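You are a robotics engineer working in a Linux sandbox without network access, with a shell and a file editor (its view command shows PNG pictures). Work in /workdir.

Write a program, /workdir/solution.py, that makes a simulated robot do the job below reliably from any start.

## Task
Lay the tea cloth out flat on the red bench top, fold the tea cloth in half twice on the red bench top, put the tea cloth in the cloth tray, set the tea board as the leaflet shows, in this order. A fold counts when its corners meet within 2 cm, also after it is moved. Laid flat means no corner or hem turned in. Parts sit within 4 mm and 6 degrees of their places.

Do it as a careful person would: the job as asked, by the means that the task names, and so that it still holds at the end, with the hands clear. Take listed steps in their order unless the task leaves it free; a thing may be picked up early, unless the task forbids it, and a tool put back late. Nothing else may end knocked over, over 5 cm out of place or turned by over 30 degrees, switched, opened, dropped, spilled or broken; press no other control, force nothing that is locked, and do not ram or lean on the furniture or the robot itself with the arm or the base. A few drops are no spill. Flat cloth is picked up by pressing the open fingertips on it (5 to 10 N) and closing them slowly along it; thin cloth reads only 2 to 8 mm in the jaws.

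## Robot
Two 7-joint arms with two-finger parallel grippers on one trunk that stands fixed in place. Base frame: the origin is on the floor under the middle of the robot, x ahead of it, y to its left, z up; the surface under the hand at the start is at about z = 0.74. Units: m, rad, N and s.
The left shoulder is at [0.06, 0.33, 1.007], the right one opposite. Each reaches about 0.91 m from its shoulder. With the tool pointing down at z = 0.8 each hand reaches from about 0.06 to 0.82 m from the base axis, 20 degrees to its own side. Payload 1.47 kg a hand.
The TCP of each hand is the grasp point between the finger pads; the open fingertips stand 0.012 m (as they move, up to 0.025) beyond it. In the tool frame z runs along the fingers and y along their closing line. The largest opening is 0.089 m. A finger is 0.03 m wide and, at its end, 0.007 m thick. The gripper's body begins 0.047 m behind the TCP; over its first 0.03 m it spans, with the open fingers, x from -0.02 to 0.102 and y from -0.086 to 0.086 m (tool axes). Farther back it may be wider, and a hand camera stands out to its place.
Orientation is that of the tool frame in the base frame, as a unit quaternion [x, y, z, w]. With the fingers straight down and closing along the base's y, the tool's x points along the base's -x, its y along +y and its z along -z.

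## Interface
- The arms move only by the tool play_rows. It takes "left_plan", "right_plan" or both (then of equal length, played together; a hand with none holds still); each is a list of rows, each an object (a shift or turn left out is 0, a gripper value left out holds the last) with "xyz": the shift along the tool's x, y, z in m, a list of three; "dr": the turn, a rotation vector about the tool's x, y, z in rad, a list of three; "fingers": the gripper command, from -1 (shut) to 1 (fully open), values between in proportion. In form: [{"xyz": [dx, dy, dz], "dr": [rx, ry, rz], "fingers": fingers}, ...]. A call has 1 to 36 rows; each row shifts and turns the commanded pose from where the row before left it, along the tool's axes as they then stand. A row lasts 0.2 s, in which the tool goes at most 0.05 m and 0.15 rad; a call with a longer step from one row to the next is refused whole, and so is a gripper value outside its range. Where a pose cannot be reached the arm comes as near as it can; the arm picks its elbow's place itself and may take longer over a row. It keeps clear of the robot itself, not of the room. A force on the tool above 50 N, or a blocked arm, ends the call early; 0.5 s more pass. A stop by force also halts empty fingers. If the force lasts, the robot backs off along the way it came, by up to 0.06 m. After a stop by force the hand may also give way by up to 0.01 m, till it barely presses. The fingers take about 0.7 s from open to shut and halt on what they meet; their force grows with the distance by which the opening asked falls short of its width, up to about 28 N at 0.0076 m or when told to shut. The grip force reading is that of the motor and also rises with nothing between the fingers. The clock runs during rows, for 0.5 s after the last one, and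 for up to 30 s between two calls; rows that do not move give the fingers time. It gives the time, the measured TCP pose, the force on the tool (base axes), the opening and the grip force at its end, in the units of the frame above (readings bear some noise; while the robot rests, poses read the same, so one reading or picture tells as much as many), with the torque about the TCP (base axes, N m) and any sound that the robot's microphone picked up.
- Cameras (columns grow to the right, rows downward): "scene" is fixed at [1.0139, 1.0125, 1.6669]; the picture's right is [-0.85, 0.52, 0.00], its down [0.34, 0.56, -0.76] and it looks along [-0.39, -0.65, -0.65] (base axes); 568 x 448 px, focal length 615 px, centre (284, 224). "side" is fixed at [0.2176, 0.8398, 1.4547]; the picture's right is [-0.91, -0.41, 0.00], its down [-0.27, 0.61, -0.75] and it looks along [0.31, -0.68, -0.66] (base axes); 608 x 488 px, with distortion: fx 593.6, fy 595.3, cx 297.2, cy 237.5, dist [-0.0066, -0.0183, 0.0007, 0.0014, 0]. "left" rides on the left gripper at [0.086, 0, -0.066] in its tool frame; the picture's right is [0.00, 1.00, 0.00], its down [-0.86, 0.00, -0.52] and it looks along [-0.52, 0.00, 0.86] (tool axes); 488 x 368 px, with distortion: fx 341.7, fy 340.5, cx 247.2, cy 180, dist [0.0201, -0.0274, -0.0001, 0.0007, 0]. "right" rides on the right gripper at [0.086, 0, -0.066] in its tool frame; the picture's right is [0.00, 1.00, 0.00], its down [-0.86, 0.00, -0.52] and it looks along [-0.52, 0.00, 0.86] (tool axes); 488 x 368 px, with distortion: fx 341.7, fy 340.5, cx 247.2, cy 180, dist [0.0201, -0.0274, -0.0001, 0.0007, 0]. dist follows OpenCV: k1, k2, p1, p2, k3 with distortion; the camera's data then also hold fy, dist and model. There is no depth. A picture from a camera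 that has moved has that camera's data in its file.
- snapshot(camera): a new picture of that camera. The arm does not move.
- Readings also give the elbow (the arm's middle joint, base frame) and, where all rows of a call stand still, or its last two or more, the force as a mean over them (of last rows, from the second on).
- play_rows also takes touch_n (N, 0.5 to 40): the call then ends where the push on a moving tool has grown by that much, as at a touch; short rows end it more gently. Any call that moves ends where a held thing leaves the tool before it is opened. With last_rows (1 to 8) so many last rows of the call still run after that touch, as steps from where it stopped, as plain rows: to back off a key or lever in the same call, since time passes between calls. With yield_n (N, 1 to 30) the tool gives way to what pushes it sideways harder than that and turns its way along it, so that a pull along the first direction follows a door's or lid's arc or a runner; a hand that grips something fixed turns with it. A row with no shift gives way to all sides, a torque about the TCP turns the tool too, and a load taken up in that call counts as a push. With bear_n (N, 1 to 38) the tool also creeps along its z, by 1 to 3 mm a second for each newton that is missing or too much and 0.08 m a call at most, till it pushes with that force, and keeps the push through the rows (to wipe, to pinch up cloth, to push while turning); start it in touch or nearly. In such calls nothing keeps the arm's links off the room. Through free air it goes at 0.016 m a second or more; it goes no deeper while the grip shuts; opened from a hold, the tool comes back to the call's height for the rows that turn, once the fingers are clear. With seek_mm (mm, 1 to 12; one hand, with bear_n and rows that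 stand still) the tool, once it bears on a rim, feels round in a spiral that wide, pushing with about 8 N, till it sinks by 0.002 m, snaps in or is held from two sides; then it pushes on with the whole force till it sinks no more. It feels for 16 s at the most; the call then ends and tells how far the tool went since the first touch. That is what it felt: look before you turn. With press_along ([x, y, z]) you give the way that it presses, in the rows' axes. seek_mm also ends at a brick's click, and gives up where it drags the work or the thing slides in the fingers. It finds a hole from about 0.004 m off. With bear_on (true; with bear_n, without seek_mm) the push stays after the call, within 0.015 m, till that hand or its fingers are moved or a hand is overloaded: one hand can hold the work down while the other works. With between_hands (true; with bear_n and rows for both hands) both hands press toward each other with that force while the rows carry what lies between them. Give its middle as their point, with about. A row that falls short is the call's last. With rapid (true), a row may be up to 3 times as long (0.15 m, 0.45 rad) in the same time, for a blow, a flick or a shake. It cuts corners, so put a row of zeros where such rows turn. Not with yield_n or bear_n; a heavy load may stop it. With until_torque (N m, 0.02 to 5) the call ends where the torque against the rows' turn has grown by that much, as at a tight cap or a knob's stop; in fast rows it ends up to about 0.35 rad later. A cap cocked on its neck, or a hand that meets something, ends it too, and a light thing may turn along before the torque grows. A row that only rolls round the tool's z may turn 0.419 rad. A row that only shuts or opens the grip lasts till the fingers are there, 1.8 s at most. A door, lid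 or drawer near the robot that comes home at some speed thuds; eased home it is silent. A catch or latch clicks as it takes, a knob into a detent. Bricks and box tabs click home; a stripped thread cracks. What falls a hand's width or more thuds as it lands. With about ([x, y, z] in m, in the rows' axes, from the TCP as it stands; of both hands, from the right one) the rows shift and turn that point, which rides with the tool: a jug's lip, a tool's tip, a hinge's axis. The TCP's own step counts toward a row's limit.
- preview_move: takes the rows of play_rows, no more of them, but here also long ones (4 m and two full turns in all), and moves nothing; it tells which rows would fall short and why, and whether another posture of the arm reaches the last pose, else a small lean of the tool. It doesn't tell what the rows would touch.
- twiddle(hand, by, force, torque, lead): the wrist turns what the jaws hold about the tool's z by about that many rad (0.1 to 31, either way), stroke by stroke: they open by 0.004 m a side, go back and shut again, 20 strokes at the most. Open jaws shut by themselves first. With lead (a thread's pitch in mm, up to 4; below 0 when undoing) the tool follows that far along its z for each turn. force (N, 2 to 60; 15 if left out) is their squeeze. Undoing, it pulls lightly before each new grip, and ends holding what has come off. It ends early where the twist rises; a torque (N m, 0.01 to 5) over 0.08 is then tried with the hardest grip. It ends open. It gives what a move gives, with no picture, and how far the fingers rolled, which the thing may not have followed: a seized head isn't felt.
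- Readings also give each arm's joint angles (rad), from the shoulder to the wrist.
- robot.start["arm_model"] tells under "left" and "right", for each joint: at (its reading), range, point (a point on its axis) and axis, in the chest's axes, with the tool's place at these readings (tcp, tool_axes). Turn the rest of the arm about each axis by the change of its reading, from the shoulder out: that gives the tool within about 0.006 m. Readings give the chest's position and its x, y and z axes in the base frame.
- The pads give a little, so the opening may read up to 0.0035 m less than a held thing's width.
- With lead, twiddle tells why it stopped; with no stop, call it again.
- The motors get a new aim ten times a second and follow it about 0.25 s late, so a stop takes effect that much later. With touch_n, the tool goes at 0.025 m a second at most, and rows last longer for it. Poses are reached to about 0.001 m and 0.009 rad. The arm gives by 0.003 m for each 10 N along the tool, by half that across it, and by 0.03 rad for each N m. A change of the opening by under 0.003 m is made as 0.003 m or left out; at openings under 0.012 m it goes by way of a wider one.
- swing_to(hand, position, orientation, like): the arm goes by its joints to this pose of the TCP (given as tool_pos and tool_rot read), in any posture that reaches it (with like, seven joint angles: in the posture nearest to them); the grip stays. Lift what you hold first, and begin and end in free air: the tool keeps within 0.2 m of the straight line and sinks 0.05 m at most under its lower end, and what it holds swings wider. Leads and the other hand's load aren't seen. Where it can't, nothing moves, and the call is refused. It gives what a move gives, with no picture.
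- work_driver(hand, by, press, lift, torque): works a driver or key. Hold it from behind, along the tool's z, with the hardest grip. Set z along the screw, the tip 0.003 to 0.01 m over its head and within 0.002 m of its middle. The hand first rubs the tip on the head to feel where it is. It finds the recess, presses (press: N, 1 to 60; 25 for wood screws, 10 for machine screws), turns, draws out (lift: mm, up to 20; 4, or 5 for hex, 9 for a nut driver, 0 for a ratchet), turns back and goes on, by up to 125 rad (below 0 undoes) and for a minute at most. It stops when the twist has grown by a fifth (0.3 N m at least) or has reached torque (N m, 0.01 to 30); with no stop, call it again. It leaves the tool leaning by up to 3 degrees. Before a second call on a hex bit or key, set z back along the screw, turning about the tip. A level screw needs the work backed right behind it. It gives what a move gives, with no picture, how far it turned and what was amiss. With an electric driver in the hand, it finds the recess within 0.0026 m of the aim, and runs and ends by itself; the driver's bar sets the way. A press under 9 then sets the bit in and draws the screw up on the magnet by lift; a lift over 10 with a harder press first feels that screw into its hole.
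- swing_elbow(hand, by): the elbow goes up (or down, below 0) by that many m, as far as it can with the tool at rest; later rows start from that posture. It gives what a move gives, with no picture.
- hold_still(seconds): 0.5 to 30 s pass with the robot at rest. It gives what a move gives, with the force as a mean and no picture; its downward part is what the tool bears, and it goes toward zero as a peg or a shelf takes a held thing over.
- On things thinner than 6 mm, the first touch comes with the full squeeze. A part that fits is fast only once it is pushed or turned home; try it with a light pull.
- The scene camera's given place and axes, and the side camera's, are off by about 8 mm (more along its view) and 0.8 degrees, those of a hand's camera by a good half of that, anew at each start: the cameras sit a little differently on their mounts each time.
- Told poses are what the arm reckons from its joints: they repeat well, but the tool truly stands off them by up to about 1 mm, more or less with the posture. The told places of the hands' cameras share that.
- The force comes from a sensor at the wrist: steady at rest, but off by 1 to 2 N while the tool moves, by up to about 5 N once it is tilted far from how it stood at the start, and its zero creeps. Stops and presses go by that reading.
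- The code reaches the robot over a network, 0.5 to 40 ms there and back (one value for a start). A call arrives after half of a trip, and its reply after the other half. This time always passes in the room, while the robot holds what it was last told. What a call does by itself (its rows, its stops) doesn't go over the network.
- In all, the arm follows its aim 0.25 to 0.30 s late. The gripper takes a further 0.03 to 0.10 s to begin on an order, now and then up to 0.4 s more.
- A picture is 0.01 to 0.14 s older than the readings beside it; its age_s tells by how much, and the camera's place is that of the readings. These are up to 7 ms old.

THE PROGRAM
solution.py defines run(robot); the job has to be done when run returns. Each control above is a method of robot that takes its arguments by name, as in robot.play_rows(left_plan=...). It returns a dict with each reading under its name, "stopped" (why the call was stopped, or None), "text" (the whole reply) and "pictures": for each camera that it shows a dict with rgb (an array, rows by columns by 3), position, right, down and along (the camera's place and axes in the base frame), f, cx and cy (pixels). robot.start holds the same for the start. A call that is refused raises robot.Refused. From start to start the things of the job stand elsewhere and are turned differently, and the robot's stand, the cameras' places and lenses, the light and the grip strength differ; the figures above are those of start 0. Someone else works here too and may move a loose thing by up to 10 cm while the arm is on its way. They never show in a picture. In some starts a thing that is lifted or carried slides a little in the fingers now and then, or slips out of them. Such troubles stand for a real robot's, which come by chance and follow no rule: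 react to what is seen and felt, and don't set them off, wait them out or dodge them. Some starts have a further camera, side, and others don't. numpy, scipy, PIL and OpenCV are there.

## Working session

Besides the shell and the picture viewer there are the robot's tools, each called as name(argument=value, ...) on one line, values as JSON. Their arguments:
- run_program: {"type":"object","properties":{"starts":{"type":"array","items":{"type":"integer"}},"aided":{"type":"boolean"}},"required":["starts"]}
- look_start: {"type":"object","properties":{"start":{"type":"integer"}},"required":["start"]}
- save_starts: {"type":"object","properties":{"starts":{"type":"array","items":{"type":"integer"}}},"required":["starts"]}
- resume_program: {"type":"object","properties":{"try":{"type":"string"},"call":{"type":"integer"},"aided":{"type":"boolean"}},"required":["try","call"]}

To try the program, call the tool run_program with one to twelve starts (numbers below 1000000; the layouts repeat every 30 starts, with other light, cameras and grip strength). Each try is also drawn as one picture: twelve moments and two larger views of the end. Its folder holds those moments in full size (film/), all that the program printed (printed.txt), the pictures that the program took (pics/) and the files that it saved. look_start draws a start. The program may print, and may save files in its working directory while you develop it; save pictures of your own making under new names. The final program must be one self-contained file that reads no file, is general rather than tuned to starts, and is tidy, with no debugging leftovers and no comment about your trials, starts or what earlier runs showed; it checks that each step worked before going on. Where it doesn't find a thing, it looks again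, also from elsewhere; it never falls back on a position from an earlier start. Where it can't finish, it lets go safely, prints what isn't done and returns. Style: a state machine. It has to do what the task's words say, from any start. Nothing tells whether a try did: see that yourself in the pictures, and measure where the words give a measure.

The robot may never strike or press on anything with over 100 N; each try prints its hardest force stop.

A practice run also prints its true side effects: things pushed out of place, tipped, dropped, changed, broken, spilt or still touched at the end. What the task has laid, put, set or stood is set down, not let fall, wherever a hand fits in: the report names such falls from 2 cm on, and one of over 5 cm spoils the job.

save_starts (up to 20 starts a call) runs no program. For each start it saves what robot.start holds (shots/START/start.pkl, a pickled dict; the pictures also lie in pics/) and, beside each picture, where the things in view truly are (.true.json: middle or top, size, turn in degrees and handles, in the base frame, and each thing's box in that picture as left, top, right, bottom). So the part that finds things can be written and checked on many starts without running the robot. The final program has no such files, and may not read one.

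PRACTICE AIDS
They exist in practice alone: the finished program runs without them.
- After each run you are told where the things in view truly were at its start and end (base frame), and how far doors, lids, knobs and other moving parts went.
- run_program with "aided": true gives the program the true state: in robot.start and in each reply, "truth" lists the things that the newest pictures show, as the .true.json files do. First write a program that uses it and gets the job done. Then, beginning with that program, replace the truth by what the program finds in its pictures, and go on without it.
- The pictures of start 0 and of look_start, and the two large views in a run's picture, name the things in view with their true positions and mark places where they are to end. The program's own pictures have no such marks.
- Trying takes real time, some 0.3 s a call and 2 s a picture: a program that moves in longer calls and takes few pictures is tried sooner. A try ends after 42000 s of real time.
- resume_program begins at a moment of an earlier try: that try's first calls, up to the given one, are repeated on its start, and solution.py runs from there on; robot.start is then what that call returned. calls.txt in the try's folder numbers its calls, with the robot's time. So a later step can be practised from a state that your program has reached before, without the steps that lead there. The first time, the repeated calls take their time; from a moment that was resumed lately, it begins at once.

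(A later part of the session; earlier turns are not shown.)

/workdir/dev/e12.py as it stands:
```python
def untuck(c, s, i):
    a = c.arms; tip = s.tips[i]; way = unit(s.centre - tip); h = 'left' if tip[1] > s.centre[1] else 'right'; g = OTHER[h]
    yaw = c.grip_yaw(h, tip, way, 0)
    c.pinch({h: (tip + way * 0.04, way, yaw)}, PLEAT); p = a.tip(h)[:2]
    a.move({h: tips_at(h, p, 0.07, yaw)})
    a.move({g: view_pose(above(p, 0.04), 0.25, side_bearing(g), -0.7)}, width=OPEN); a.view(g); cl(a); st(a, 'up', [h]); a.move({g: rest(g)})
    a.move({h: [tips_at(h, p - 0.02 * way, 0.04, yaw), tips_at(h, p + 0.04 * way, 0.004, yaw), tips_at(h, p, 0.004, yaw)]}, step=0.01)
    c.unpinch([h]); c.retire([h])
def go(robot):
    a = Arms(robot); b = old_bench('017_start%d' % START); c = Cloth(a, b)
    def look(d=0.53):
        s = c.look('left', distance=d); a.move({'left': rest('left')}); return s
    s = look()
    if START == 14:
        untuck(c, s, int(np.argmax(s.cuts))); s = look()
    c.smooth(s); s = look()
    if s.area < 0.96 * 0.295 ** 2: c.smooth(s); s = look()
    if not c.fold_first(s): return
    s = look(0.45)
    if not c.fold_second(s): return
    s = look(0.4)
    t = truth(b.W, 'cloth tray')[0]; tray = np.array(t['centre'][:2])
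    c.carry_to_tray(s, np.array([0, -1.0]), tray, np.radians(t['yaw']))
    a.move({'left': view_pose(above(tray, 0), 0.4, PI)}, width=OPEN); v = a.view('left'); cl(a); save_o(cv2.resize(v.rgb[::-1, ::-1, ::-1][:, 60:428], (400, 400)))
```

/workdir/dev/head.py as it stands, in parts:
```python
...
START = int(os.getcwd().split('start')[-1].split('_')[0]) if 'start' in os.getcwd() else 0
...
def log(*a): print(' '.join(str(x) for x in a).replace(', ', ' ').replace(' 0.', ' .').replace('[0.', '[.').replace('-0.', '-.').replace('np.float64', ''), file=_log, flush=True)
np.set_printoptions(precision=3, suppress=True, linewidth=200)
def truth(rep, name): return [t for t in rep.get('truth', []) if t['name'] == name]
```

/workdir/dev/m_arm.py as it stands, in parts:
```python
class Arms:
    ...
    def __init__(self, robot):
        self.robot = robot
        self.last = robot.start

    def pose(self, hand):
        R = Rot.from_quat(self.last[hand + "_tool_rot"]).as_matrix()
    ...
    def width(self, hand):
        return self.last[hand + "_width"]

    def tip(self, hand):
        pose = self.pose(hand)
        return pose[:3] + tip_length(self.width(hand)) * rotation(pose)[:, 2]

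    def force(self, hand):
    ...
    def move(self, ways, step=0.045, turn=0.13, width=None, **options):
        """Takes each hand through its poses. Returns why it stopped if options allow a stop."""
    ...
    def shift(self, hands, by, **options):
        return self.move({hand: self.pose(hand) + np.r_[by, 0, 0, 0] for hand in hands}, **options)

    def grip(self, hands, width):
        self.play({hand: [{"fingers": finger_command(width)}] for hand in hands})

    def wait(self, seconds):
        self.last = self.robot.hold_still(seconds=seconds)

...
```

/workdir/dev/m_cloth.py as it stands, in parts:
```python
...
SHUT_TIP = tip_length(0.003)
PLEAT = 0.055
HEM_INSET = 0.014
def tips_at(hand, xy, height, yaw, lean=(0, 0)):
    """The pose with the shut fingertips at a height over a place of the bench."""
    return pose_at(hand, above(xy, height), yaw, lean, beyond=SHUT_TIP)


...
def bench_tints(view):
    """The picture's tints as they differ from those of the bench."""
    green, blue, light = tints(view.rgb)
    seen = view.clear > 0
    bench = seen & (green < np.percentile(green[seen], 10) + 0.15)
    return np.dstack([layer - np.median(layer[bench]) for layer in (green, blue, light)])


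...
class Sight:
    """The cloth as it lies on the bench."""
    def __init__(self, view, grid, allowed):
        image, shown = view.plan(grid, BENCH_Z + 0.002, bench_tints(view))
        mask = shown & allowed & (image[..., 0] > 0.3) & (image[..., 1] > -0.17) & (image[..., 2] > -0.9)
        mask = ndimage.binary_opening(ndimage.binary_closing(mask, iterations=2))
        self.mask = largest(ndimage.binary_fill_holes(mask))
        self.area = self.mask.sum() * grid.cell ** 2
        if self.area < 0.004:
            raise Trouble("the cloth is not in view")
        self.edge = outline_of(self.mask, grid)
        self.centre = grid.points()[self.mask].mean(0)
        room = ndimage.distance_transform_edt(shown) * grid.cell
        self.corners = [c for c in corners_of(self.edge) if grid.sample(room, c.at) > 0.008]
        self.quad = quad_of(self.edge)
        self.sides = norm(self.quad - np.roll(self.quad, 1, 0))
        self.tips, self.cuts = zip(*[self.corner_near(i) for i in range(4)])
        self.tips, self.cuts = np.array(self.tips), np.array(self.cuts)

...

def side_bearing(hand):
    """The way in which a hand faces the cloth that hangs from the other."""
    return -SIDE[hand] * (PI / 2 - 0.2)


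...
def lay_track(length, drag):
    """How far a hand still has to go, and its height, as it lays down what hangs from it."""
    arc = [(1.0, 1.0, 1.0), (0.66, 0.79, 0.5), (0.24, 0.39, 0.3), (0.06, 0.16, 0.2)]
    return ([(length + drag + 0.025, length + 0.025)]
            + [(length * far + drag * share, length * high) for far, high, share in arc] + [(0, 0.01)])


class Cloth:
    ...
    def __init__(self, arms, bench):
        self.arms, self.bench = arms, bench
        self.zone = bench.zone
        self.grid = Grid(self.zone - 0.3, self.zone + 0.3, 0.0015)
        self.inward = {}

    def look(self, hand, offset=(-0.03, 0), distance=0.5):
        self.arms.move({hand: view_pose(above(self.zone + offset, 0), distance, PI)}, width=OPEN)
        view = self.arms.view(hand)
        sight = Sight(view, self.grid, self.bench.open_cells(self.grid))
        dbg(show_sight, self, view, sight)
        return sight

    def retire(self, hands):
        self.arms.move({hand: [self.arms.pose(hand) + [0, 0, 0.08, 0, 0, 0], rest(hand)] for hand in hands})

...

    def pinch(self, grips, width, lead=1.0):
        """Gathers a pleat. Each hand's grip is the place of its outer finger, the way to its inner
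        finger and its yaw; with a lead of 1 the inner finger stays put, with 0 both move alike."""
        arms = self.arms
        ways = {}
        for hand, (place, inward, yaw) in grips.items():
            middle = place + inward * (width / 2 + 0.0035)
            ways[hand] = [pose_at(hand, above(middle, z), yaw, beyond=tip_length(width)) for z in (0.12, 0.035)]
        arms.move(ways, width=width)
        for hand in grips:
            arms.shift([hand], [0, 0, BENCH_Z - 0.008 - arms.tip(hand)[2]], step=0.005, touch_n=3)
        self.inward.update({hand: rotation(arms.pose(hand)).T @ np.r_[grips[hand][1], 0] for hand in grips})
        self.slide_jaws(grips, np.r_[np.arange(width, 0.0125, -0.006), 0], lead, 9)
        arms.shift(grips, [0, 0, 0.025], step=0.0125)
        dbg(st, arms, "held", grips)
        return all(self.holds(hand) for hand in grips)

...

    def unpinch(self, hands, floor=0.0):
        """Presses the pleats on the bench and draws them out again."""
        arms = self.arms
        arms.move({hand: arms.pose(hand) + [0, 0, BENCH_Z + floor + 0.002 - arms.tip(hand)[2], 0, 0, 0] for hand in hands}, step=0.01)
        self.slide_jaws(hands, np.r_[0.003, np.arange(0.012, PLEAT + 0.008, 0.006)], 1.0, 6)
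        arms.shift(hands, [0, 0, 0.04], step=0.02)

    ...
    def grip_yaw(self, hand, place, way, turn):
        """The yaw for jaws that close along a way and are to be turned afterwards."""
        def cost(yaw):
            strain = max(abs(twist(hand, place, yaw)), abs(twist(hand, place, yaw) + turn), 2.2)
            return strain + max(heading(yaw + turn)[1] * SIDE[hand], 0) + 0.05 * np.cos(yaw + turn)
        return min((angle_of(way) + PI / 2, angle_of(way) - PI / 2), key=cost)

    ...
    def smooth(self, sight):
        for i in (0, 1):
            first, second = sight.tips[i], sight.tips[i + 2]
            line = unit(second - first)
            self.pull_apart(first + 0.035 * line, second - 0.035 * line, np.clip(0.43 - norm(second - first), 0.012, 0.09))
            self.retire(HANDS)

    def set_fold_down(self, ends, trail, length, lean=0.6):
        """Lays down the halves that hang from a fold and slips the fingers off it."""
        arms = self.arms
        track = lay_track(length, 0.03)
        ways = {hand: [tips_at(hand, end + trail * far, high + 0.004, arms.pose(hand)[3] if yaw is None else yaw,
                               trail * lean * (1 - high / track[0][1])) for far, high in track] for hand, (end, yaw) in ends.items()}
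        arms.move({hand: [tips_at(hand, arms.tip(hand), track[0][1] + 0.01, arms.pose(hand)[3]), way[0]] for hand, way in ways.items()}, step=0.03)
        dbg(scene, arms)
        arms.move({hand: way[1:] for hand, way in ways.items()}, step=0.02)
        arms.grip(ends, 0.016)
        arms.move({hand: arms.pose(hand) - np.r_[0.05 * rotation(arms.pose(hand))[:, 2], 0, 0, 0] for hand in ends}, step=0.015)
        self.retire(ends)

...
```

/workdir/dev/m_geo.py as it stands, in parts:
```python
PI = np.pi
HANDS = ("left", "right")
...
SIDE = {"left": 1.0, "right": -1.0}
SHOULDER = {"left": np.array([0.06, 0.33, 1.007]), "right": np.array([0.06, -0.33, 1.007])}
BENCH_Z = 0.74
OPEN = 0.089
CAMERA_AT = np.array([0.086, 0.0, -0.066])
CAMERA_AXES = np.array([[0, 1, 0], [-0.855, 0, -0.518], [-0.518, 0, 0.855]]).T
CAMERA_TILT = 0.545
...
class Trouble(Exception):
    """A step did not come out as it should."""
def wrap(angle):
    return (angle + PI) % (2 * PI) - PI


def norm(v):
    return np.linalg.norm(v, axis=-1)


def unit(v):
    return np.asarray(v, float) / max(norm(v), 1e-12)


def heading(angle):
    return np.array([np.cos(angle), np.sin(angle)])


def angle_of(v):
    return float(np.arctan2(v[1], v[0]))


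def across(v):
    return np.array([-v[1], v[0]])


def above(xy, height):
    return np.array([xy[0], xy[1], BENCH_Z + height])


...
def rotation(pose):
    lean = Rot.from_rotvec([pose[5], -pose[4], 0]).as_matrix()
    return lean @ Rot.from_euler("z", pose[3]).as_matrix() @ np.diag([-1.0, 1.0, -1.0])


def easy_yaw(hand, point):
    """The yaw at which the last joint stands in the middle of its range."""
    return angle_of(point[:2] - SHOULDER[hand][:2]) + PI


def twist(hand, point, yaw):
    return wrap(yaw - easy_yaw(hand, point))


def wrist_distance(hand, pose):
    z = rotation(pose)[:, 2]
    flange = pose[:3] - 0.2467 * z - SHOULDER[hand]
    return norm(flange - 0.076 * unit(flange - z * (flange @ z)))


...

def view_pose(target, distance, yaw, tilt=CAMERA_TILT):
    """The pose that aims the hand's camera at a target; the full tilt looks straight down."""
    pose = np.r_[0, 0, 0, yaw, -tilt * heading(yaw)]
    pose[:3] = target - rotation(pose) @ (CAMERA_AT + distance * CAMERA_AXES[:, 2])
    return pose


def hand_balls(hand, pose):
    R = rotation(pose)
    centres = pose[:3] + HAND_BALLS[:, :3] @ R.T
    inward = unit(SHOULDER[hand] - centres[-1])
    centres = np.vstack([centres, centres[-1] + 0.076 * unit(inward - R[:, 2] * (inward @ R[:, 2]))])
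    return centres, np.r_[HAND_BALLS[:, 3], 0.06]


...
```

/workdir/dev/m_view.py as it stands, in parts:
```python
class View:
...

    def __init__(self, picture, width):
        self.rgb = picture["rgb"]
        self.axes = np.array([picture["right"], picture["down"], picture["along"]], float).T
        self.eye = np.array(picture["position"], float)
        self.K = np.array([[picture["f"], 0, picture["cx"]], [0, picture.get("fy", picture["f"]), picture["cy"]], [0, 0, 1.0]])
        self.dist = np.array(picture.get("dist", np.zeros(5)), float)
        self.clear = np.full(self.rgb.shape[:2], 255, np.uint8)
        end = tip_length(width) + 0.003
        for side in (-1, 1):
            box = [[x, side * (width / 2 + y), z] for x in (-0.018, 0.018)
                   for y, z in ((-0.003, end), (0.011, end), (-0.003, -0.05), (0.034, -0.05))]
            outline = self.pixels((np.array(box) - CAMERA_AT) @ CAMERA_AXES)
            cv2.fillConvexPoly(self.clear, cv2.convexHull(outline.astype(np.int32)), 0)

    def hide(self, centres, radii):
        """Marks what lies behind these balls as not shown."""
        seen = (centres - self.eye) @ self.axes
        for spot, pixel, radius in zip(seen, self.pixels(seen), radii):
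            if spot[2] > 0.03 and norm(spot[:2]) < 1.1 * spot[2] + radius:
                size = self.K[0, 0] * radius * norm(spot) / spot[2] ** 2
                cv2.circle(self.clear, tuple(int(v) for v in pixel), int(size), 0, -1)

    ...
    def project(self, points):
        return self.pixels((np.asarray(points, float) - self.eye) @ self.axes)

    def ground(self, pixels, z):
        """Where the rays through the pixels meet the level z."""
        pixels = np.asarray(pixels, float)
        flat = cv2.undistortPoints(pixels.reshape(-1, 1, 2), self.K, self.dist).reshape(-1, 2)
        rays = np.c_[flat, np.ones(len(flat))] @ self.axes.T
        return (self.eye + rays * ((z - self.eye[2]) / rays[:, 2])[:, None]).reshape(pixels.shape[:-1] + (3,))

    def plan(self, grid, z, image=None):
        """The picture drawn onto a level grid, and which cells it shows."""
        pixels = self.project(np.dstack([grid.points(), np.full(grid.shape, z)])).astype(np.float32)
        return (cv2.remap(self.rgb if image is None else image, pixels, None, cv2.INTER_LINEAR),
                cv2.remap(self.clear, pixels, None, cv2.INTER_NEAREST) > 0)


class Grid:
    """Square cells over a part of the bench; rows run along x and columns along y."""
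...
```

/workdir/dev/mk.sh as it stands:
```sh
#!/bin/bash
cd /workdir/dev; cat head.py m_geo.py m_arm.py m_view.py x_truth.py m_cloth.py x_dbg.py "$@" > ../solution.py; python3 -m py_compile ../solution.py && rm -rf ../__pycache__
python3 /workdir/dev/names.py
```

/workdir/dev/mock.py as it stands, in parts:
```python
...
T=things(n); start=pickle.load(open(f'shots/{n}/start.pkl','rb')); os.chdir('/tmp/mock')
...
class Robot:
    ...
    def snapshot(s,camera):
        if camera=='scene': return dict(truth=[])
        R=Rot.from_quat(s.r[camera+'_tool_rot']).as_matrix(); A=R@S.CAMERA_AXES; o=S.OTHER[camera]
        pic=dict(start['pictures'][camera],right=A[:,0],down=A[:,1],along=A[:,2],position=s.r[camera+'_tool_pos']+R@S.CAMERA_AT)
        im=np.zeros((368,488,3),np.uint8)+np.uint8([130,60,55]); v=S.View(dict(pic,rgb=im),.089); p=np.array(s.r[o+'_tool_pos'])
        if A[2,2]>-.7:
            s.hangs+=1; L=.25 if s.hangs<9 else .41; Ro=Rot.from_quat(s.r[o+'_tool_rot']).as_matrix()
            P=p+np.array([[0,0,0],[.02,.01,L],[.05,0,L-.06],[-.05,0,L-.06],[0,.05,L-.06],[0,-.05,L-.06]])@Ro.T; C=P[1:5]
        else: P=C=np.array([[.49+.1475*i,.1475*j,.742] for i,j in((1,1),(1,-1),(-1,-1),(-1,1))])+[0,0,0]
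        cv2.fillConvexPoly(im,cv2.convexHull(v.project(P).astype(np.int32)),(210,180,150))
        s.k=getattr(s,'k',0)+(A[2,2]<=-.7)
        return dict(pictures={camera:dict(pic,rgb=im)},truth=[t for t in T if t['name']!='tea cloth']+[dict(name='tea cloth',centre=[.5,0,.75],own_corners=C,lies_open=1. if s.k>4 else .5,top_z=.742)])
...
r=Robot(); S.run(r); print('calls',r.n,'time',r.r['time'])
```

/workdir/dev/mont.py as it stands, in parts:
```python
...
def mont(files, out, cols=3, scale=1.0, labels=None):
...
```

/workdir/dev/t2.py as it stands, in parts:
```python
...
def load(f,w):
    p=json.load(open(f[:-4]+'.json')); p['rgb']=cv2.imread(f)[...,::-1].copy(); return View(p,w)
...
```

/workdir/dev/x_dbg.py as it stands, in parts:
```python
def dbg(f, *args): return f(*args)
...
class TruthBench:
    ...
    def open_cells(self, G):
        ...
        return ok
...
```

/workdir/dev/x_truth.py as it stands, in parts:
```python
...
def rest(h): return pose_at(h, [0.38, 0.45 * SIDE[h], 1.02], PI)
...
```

View /workdir/view/a.png

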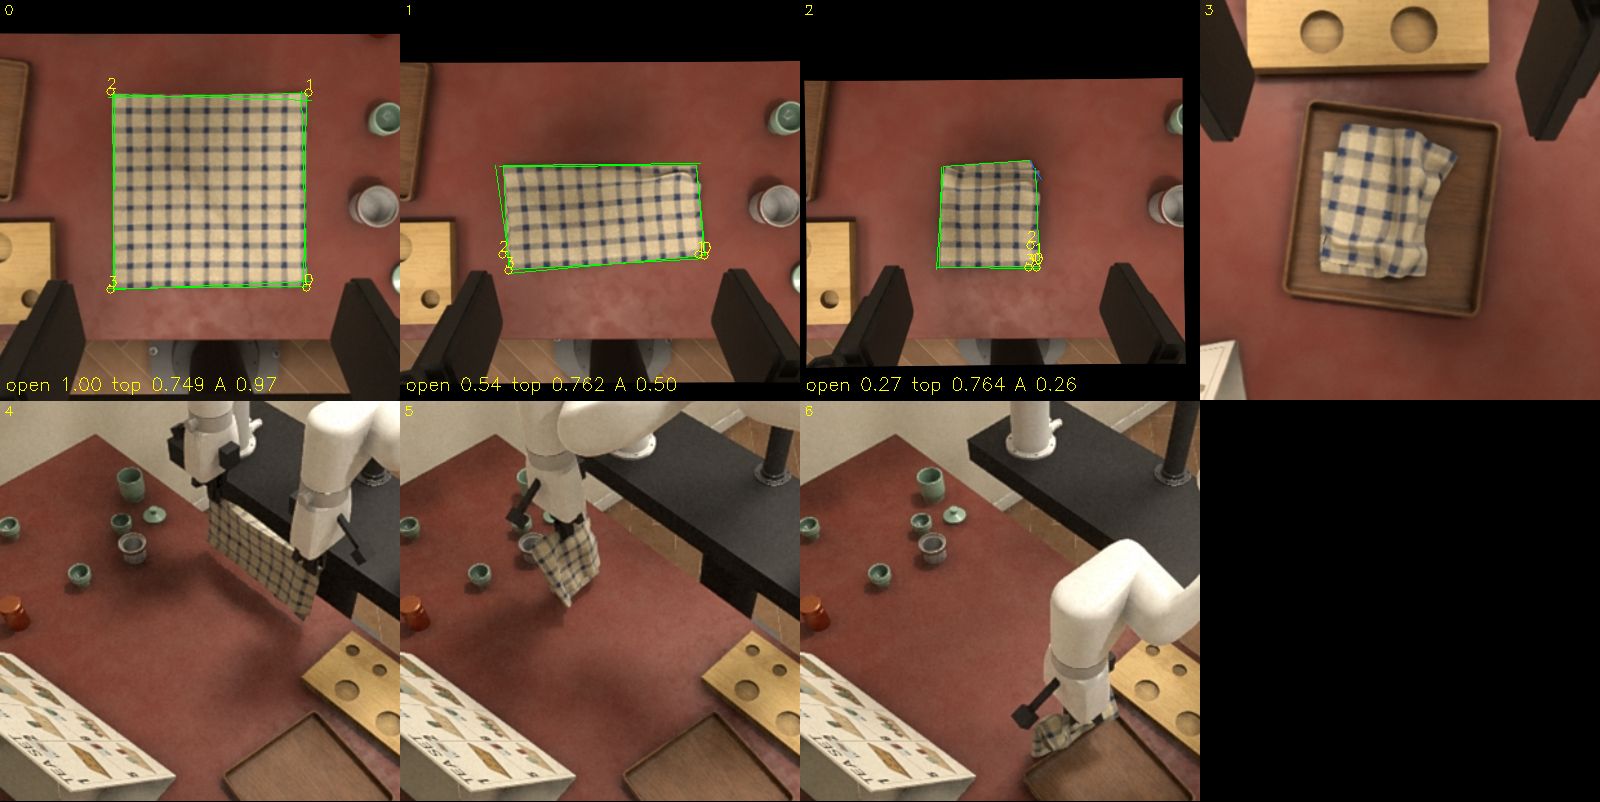

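```bash
cd /workdir
python3 - <<'E'
import pickle,numpy as np
from scipy.spatial.transform import Rotation as Rot
np.set_printoptions(precision=4,suppress=True,linewidth=200)
A=[]
for s in range(30):
    d=pickle.load(open(f'/workdir/shots/{s}/start.pkl','rb'))
    for h in('left','right'):
        p=d['pictures'][h];R=Rot.from_quat(d[h+'_tool_rot']).as_matrix()
        A.append(np.r_[R.T@(np.array(p['position'])-d[h+'_tool_pos']),R.T@p['along'],p['f'],p['rgb'].shape[:2]])
A=np.array(A);print(A.min(0));print(A.max(0))
E
python3 - <<'E'
p='/workdir/dev/m_view.py'; s=open(p).read()
s=s.replace('''    def __init__(self, picture, width):
        self.rgb = picture["rgb"]
        self.axes = np.array([picture["right"], picture["down"], picture["along"]], float).T
        self.eye = np.array(picture["position"], float)
''','''    def __init__(self, picture, width, mount=np.zeros(6)):
        self.rgb = picture["rgb"]
        self.told = np.array(picture["position"], float), np.array([picture["right"], picture["down"], picture["along"]], float).T
        self.seat(mount)
''').replace('''    def hide(self''','''    def seat(self, mount):
        """Corrects the told place of the camera by a shift and a turn in its own axes."""
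        eye, axes = self.told
        self.eye, self.axes = eye + axes @ mount[:3], axes @ Rot.from_rotvec(mount[3:]).as_matrix()
        return self

    def hide(self''')
s+='''

def fit_mount(views, marks, z):
    """Finds the camera's seat on its mount that makes all views agree about marks on a level.
    marks holds a pixel for each view and mark, or NaN. Returns the seat and the typical misfit."""
    seen = np.isfinite(marks[..., 0])
    marks, seen = marks[:, seen.sum(0) > 1], seen[:, seen.sum(0) > 1]

    def misfit(mount):
        places = np.array([view.seat(mount).ground(np.nan_to_num(pixels), z)[:, :2] for view, pixels in zip(views, marks)])
        means = (places * seen[..., None]).sum(0) / seen.sum(0)[:, None]
        return (places - means)[seen].ravel()

    spread = np.r_[0.004, 0.004, 0.008, 0.008, 0.008, 0.008]
    fit = optimize.least_squares(lambda x: np.r_[misfit(x * spread) / 0.0005, x], np.zeros(6), loss="soft_l1")
    return fit.x * spread, np.median(abs(misfit(fit.x * spread)))
'''
open(p,'w').write(s)
p='/workdir/dev/m_arm.py'; s=open(p).read()
s=s.replace("        self.last = robot.start\n","        self.last = robot.start\n        self.mounts = {hand: np.zeros(6) for hand in HANDS}\n").replace("self.width(hand))\n        view.hide","self.width(hand), self.mounts[hand])\n        view.hide")
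open(p,'w').write(s)
p='/workdir/dev/m_geo.py'; s=open(p).read()
i=s.index("def view_pose"); j=s.index("def hand_balls")
s=s[:i]+'''def view_pose(target, distance, yaw, tilt=CAMERA_TILT, hand=None):
    """The pose that aims a hand's camera at a target. The full tilt looks straight down;
    with the hand named, it looks as much more from the shoulder's side as the reach needs."""
    for extra in np.arange(0, 0.9, 0.02):
        pose = np.r_[0, 0, 0, yaw, -tilt * heading(yaw) + (extra * unit(target[:2] - SHOULDER[hand][:2]) if hand else 0)]
        pose[:3] = target - rotation(pose) @ (CAMERA_AT + distance * CAMERA_AXES[:, 2])
        if not hand or wrist_distance(hand, pose) < 0.63:
            break
    return pose


'''+s[j:]
open(p,'w').write(s)
p='/workdir/dev/m_cloth.py'; s=open(p).read()
s=s.replace("view_pose(above(self.zone + offset, 0), distance, PI)}","view_pose(above(self.zone + offset, 0), distance, PI, hand=hand)}")
s=s.replace('''def side_bearing(hand)''','''def dots_of(view, centre):
    """The dark crossings of the cloth's pattern, as places on the bench."""
    grid = Grid(centre - 0.2, centre + 0.2, 0.001)
    image, shown = view.plan(grid, CLOTH_Z, bench_tints(view))
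    inside = ndimage.binary_erosion(shown & (image[..., 0] > 0.25), iterations=8)
    dark = cv2.GaussianBlur(image[..., 2], (0, 0), 7) - cv2.GaussianBlur(image[..., 2], (0, 0), 3)
    peaks = np.argwhere(inside & (dark == ndimage.maximum_filter(dark, 19)) & (dark > 0.1))
    slope, curve = np.gradient(dark), [np.gradient(part, axis=k) for k, part in enumerate(np.gradient(dark))]
    steps = np.array([slope[k][tuple(peaks.T)] / np.minimum(curve[k][tuple(peaks.T)], -1e-6) for k in (0, 1)]).T
    return grid.low + grid.cell * (peaks - steps.clip(-1, 1))


def side_bearing(hand)''').replace("PLEAT = 0.055","CLOTH_Z = BENCH_Z + 0.0015\nPLEAT = 0.055")
s=s.replace('''    def retire(self''','''    def calibrate(self, hand, sight):
        """Uses the flat cloth's pattern to find how the hand's camera sits on its mount."""
        arms, centre = self.arms, sight.quad.mean(0)
        easy = easy_yaw(hand, centre)
        allowed = self.bench.open_cells(self.grid)
        views, marks, known, mount = [], [], None, arms.mounts[hand]
        for turn, distance, tilt in ((0, 0.48, 0.545), (1.5, 0.48, 0.545), (-1.5, 0.48, 0.545), (-1.5, 0.22, 0.2), (0, 0.22, 0.2), (1.5, 0.22, 0.2)):
            arms.move({hand: view_pose(above(centre, 0), distance, easy + turn, tilt, hand)}, width=OPEN)
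            arms.wait(0.5)
            view = arms.view(hand).seat(mount)
            dots = dots_of(view, centre)
            origin = Sight(view, self.grid, allowed).quad.mean(0) if distance > 0.4 else views[0].ground(middle, CLOTH_Z)[:2]
            if known is None:
                known, middle = dots - origin, view.project(np.r_[origin, CLOTH_Z])
            if min(len(dots), len(known)) < 12:
                raise Trouble("the cloth's pattern is not in view")
            gaps, nearest = spatial.KDTree(dots - origin).query(known)
            views.append(view)
            marks.append(np.where(gaps[:, None] < 0.009, view.project(np.c_[dots[nearest], np.full(len(known), CLOTH_Z)]), np.nan))
            if len(views) >= 3:
                mount, misfit = fit_mount(views, np.array(marks), CLOTH_Z)
                dbg(log, "mount", hand, len(dots), (gaps < 0.009).sum(), mount * 1000, misfit * 1000)
        if misfit > 0.001:
            raise Trouble("the views of the cloth do not agree")
        arms.mounts[hand] = mount
        arms.move({hand: rest(hand)})

    def retire(self''')
i=s.index("    def set_fold_down("); 
s=s[:i]+'''    def set_fold_down(self, ends, trail, length, lean=0.95, drag=0.03, floor=0.0):
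        """Lays down the halves that hang from a fold and slips the fingers off it."""
        arms = self.arms
        track = lay_track(length, drag)
        ways = {hand: [tips_at(hand, end + trail * far, floor + max(high, 0.02), yaw, trail * lean * (1 - (high - 0.01) / track[0][1]))
                       for far, high in track] for hand, (end, yaw) in ends.items()}
        top = floor + track[0][1] + 0.03
        arms.move({hand: [tips_at(hand, arms.tip(hand), top, arms.pose(hand)[3]), way[0] + [0, 0, 0.03, 0, 0, 0], way[0]]
                   for hand, way in ways.items()}, step=0.03)
        dbg(scene, arms)
        arms.move({hand: way[1:] for hand, way in ways.items()}, step=0.02)
        arms.grip(ends, 0.016)
        arms.move({hand: arms.pose(hand) - np.r_[0.05 * rotation(arms.pose(hand))[:, 2], 0, 0, 0] for hand in ends}, step=0.015)
        self.retire(ends)

    def pinch_fold(self, middles, way, yaws, thickest):
        """Pinches the line of a fold, anew a little aside where the pleat comes up lopsided."""
        todo = list(middles)
        for aside in (0, 0.005, -0.005):
            self.pinch({hand: (middles[hand] + way * (aside - 0.0335), way, yaws[hand]) for hand in todo}, 0.06, 0, 0.008)
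            todo = [hand for hand in todo if not 0.0006 < self.arms.width(hand) < thickest]
            if not todo:
                return True
            self.unpinch(todo, lead=0)
        return False

    def fold_first(self, sight):
        middles = (sight.quad + np.roll(sight.quad, 1, 0)) / 2
        ends = {hand: middles[np.argmax(SIDE[hand] * middles[:, 1])] for hand in HANDS}
        line = unit(ends["left"] - ends["right"])
        ends = {hand: ends[hand] - SIDE[hand] * 0.012 * line for hand in HANDS}
        span = norm(ends["left"] - ends["right"])
        dbg(log, "fold line", ends)
        if not self.pinch_fold(ends, -across(line), {hand: angle_of(-SIDE[hand] * line) for hand in HANDS}, 0.006):
            return False
        self.set_fold_down({hand: (self.zone + [0.0, SIDE[hand] * span / 2], -SIDE[hand] * PI / 2) for hand in HANDS},
                           np.array([-1.0, 0]), 0.125)
        return True

    def fold_second(self, sight, hand="left"):
        centre = sight.quad.mean(0)
        sides = sight.quad - np.roll(sight.quad, 1, 0)
        way = unit(sides[np.argmax(norm(sides))])
        way = way * np.sign(-SIDE[hand] * way[1])
        yaw = self.grip_yaw(hand, centre, way, 0)
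        if not self.pinch_fold({hand: centre}, way, {hand: yaw}, 0.008):
            return False
        self.set_fold_down({hand: (np.array([self.zone[0], centre[1]]) - way * 0.04, yaw)}, way, 0.13)
        return True

    def carry_to_tray(self, sight, fold_way, tray, tray_yaw, hand="left"):
        """Takes the folded cloth by its last fold and lays it into the tray."""
        middles = (sight.quad + np.roll(sight.quad, 1, 0)) / 2
        fold = middles[np.argmin(middles @ fold_way)]
        way = unit(sight.quad.mean(0) - fold)
        yaw = self.grip_yaw(hand, fold, way, 0)
        if not self.pinch({hand: (fold - 0.012 * way, way, yaw)}, 0.04):
            return False
        outward = unit(tray - SHOULDER[hand][:2])
        turn = min((wrap(tray_yaw + k * PI / 2 - angle_of(way)) for k in range(4)),
                   key=lambda turn: max(abs(twist(hand, tray, yaw + turn)), 2.0) - 0.3 * heading(angle_of(way) + turn) @ outward)
        trail = heading(angle_of(way) + turn)
        self.set_fold_down({hand: (tray - trail * 0.048, yaw + turn)}, trail, 0.12, 0.8, 0.0, 0.005)
        return True
'''
s=s.replace("def pinch(self, grips, width, lead=1.0):","def pinch(self, grips, width, lead=1.0, lift=0.025):").replace("arms.shift(grips, [0, 0, 0.025], step=0.0125)","arms.shift(grips, [0, 0, lift], step=0.0125)")
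s=s.replace("def unpinch(self, hands, floor=0.0):","def unpinch(self, hands, lead=1.0):").replace("BENCH_Z + floor + 0.002","BENCH_Z + 0.002").replace("0.006)], 1.0, 6)","0.006)], lead, 6)")
open(p,'w').write(s)
p='/workdir/dev/e12.py'; s=open(p).read()
i=s.index("    if START == 14"); j=s.index("    if not c.fold_first")
s=s[:i]+'''    if START == 14:
        untuck(c, s, int(np.argmax(s.cuts))); s = look()
    if START != 54: c.smooth(s); s = look()
    def err(s):
        C = np.array(truth(a.shot, 'tea cloth')[0]['own_corners']); log('centre err', (s.quad.mean(0) - C.mean(0)[:2]) * 1000)
    err(s)
    for h in HANDS: c.calibrate(h, s)
    s = c.look('right'); err(s); a.move({'right': rest('right')})
    s = look(); err(s); pickle.dump(a.mounts, open('mounts.pkl', 'wb'))
'''+s[j:]
open(p,'w').write(s)
p='/workdir/dev/mock.py'; s=open(p).read()
s=s.replace("        s.k=getattr","        if A[2,2]<=-.7:\n            for i in range(10):\n                for j in range(10): cv2.fillConvexPoly(im,(v.project(np.array([[.49+.03*(i-4.5)+x,.03*(j-4.5)+y,.7415] for x,y in((.005,.005),(.005,-.005),(-.005,-.005),(-.005,.005))]))*16).astype(np.int32),(50,55,85),cv2.LINE_AA,4)\n        s.k=getattr")
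open(p,'w').write(s)
E
dev/mk.sh e12.py; python3 dev/mock.py 14 2>&1 | grep -E "GAP|Error|calls|line|mount|err" | cut -c1-170 | tail -20; grep snapshot runs/018_start54/calls.txt
```

```text
[  0.0856  -0.0009  -0.067   -0.519   -0.0024   0.8547 341.7    368.     488.    ]
[  0.0885   0.0008  -0.0652  -0.5152   0.002    0.8571 341.7    368.     488.    ]
centre err [.75  .375]
mount left 100 100 [-.161 -.207  .419 -.525  .414 -.001] .024330301504338347
  File "/workdir/solution.py" line 921 in run
  File "/workdir/solution.py" line 943 in go
  File "/workdir/solution.py" line 601 in calibrate
calls 39 time 92.90000000000002
4 9.2 s snapshot
5 9.2 s snapshot
25 51.9 s snapshot
28 54.2 s snapshot
31 56.0 s snapshot
34 58.7 s snapshot
37 61.4 s snapshot
40 64.0 s snapshot
43 66.7 s snapshot
46 69.3 s snapshot
56 87.0 s snapshot
59 89.0 s snapshot
62 91.6 s snapshot
65 94.3 s snapshot
68 96.9 s snapshot
71 99.6 s snapshot
74 102.2 s snapshot
78 116.2 s snapshot
91 147.0 s snapshot
106 184.3 s snapshot
109 191.0 s snapshot
124 227.7 s snapshot
139 261.9 s snapshot
147 282.8 s snapshot
153 300.4 s snapshot
160 319.0 s snapshot
166 331.4 s snapshot
173 349.8 s snapshot
180 361.1 s snapshot
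```

```bash
cd /workdir; python3 - <<'E'
p='/workdir/dev/mock.py'; s=open(p).read()
s=s.replace("        if A[2,2]>-.7:","        hung=p[2]>.88 and s.r[o+'_width']<.01\n        if hung:").replace("if A[2,2]<=-.7:","if not hung:").replace("(A[2,2]<=-.7)","(not hung)")
open(p,'w').write(s)
E
python3 dev/mock.py 14 2>&1 | grep -E "GAP|Error|calls|line|mount|err|SHORT" | cut -c1-170 | tail -20
```

```text
centre err [.75  .375]
mount left 100 100 [-.161 -.207  .419 -.525  .414 -.001] .024330301504338347
  File "/workdir/solution.py" line 921 in run
  File "/workdir/solution.py" line 943 in go
  File "/workdir/solution.py" line 601 in calibrate
calls 39 time 92.90000000000002
```

resume_program(try="runs/018_start54", call=140, aided=true)

```text
start 54: the program ran to its end; ended at 289 s after 15 calls; force stops 0; side effects: none; picture: runs/019_start54/film.png
truly, at the start (base frame, m): tea cloth middle [0.564, 0.074, 0.756], its own corners [[0.572, 0.166, 0.745], [0.509, 0.107, 0.742], [0.489, 0.039, 0.751], [0.618, 0.04, 0.741]], 25% lying open; red bench top top [0.675, 0.08, 0.74], turned -90.0 degrees; tray top [0.604, 0.427, 0.745], turned -98.0 degrees; tea board middle [0.38, 0.402, 0.751], turned -89.0 degrees; brewing pot middle [0.358, -0.353, 0.771], turned -105.0 degrees; leaf caddy middle [0.76, -0.22, 0.772], turned 23.0 degrees; tasting cup middle [0.332, 0.196, 0.759], turned 97.0 degrees; tasting cup middle [0.605, -0.215, 0.759], turned 14.0 degrees; tasting cup middle [0.357, 0.045, 0.759], turned -95.0 degrees; tasting cup middle [0.635, -0.443, 0.759], turned -17.0 degrees; tea strainer middle [0.478, -0.196, 0.762], turned -110.0 degrees; pot lid middle [0.369, -0.26, 0.755], turned 165.0 degrees; cloth tray middle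 [0.604, 0.427, 0.749], turned -98.0 degrees
truly, at the end (base frame, m): tea cloth middle [0.504, 0.041, 0.741], its own corners [[0.359, -0.106, 0.747], [0.652, -0.108, 0.746], [0.653, 0.189, 0.741], [0.356, 0.188, 0.741]], 100% lying open; red bench top top [0.675, 0.08, 0.74], turned -90.0 degrees; tray top [0.604, 0.427, 0.745], turned -98.0 degrees; tea board middle [0.38, 0.402, 0.751], turned -89.0 degrees; brewing pot middle [0.358, -0.353, 0.771], turned -105.0 degrees; leaf caddy middle [0.76, -0.22, 0.772], turned 23.0 degrees; tasting cup middle [0.331, 0.582, 0.759], turned 166.0 degrees; tasting cup middle [0.605, -0.215, 0.759], turned 14.0 degrees; tasting cup middle [0.449, -0.275, 0.759], turned -123.0 degrees; tasting cup middle [0.635, -0.443, 0.759], turned -17.0 degrees; tea strainer middle [0.478, -0.196, 0.762], turned -110.0 degrees; pot lid middle [0.369, -0.26, 0.755], turned 165.0 degrees; leaflet middle [0.875, 0.063, 0.873], turned -81.0 degrees; cloth tray middle [0.604, 0.427, 0.749], turned -98.0 degrees
```

```bash
cd /workdir; cat > dev/last.sh <<'E'
#!/bin/bash
# last.sh [run] : log and pictures of the newest run
cd /workdir; d=${1:-$(ls -d runs/* | tail -1)}; sed -E 's/([0-9]\.[0-9]{3})[0-9]+/\1/g; s/ (\.[0-9]{4})[0-9]+/ \1/g; s/array//g' $d/log.txt | cut -c1-200
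python3 - $d <<'P'
import sys,glob,cv2; sys.path.insert(0,'/workdir/dev'); from mont import mont
d=sys.argv[1]+'/'
I=[cv2.imread(f) for f in sorted(glob.glob(d+'o*.png'))[-4:]]
mont(I,'/workdir/view/a.png',4,1)
P
E
chmod +x dev/last.sh; dev/last.sh
```

```text
   cloth [[.359 -.106 .747] [.652 -.108 .746] [.653 .189 .741] [.356 .188 .741]] open 1.0 top .749
  o1 sides [.288 .288 .289 .289] area .968 cuts [.006 .006 .001 .004] true [.294 .293 .297 .297] [.417 .419]
centre err [-.243 -.761]
mount left 81 81 [-3.075  2.961 -3.722  2.417  3.205  4.773] .0441
Traceback (most recent call last):
  File "solution.py" line 921 in run
    try: go(robot)
         ~~^^^^^^^
  File "solution.py" line 943 in go
    for h in HANDS: c.calibrate(h s)
                    ~~~~~~~~~~~^^^^^^
  File "solution.py" line 601 in calibrate
    raise Trouble("the cloth's pattern is not in view")
<run_path>.Trouble: the cloth's pattern is not in view
```

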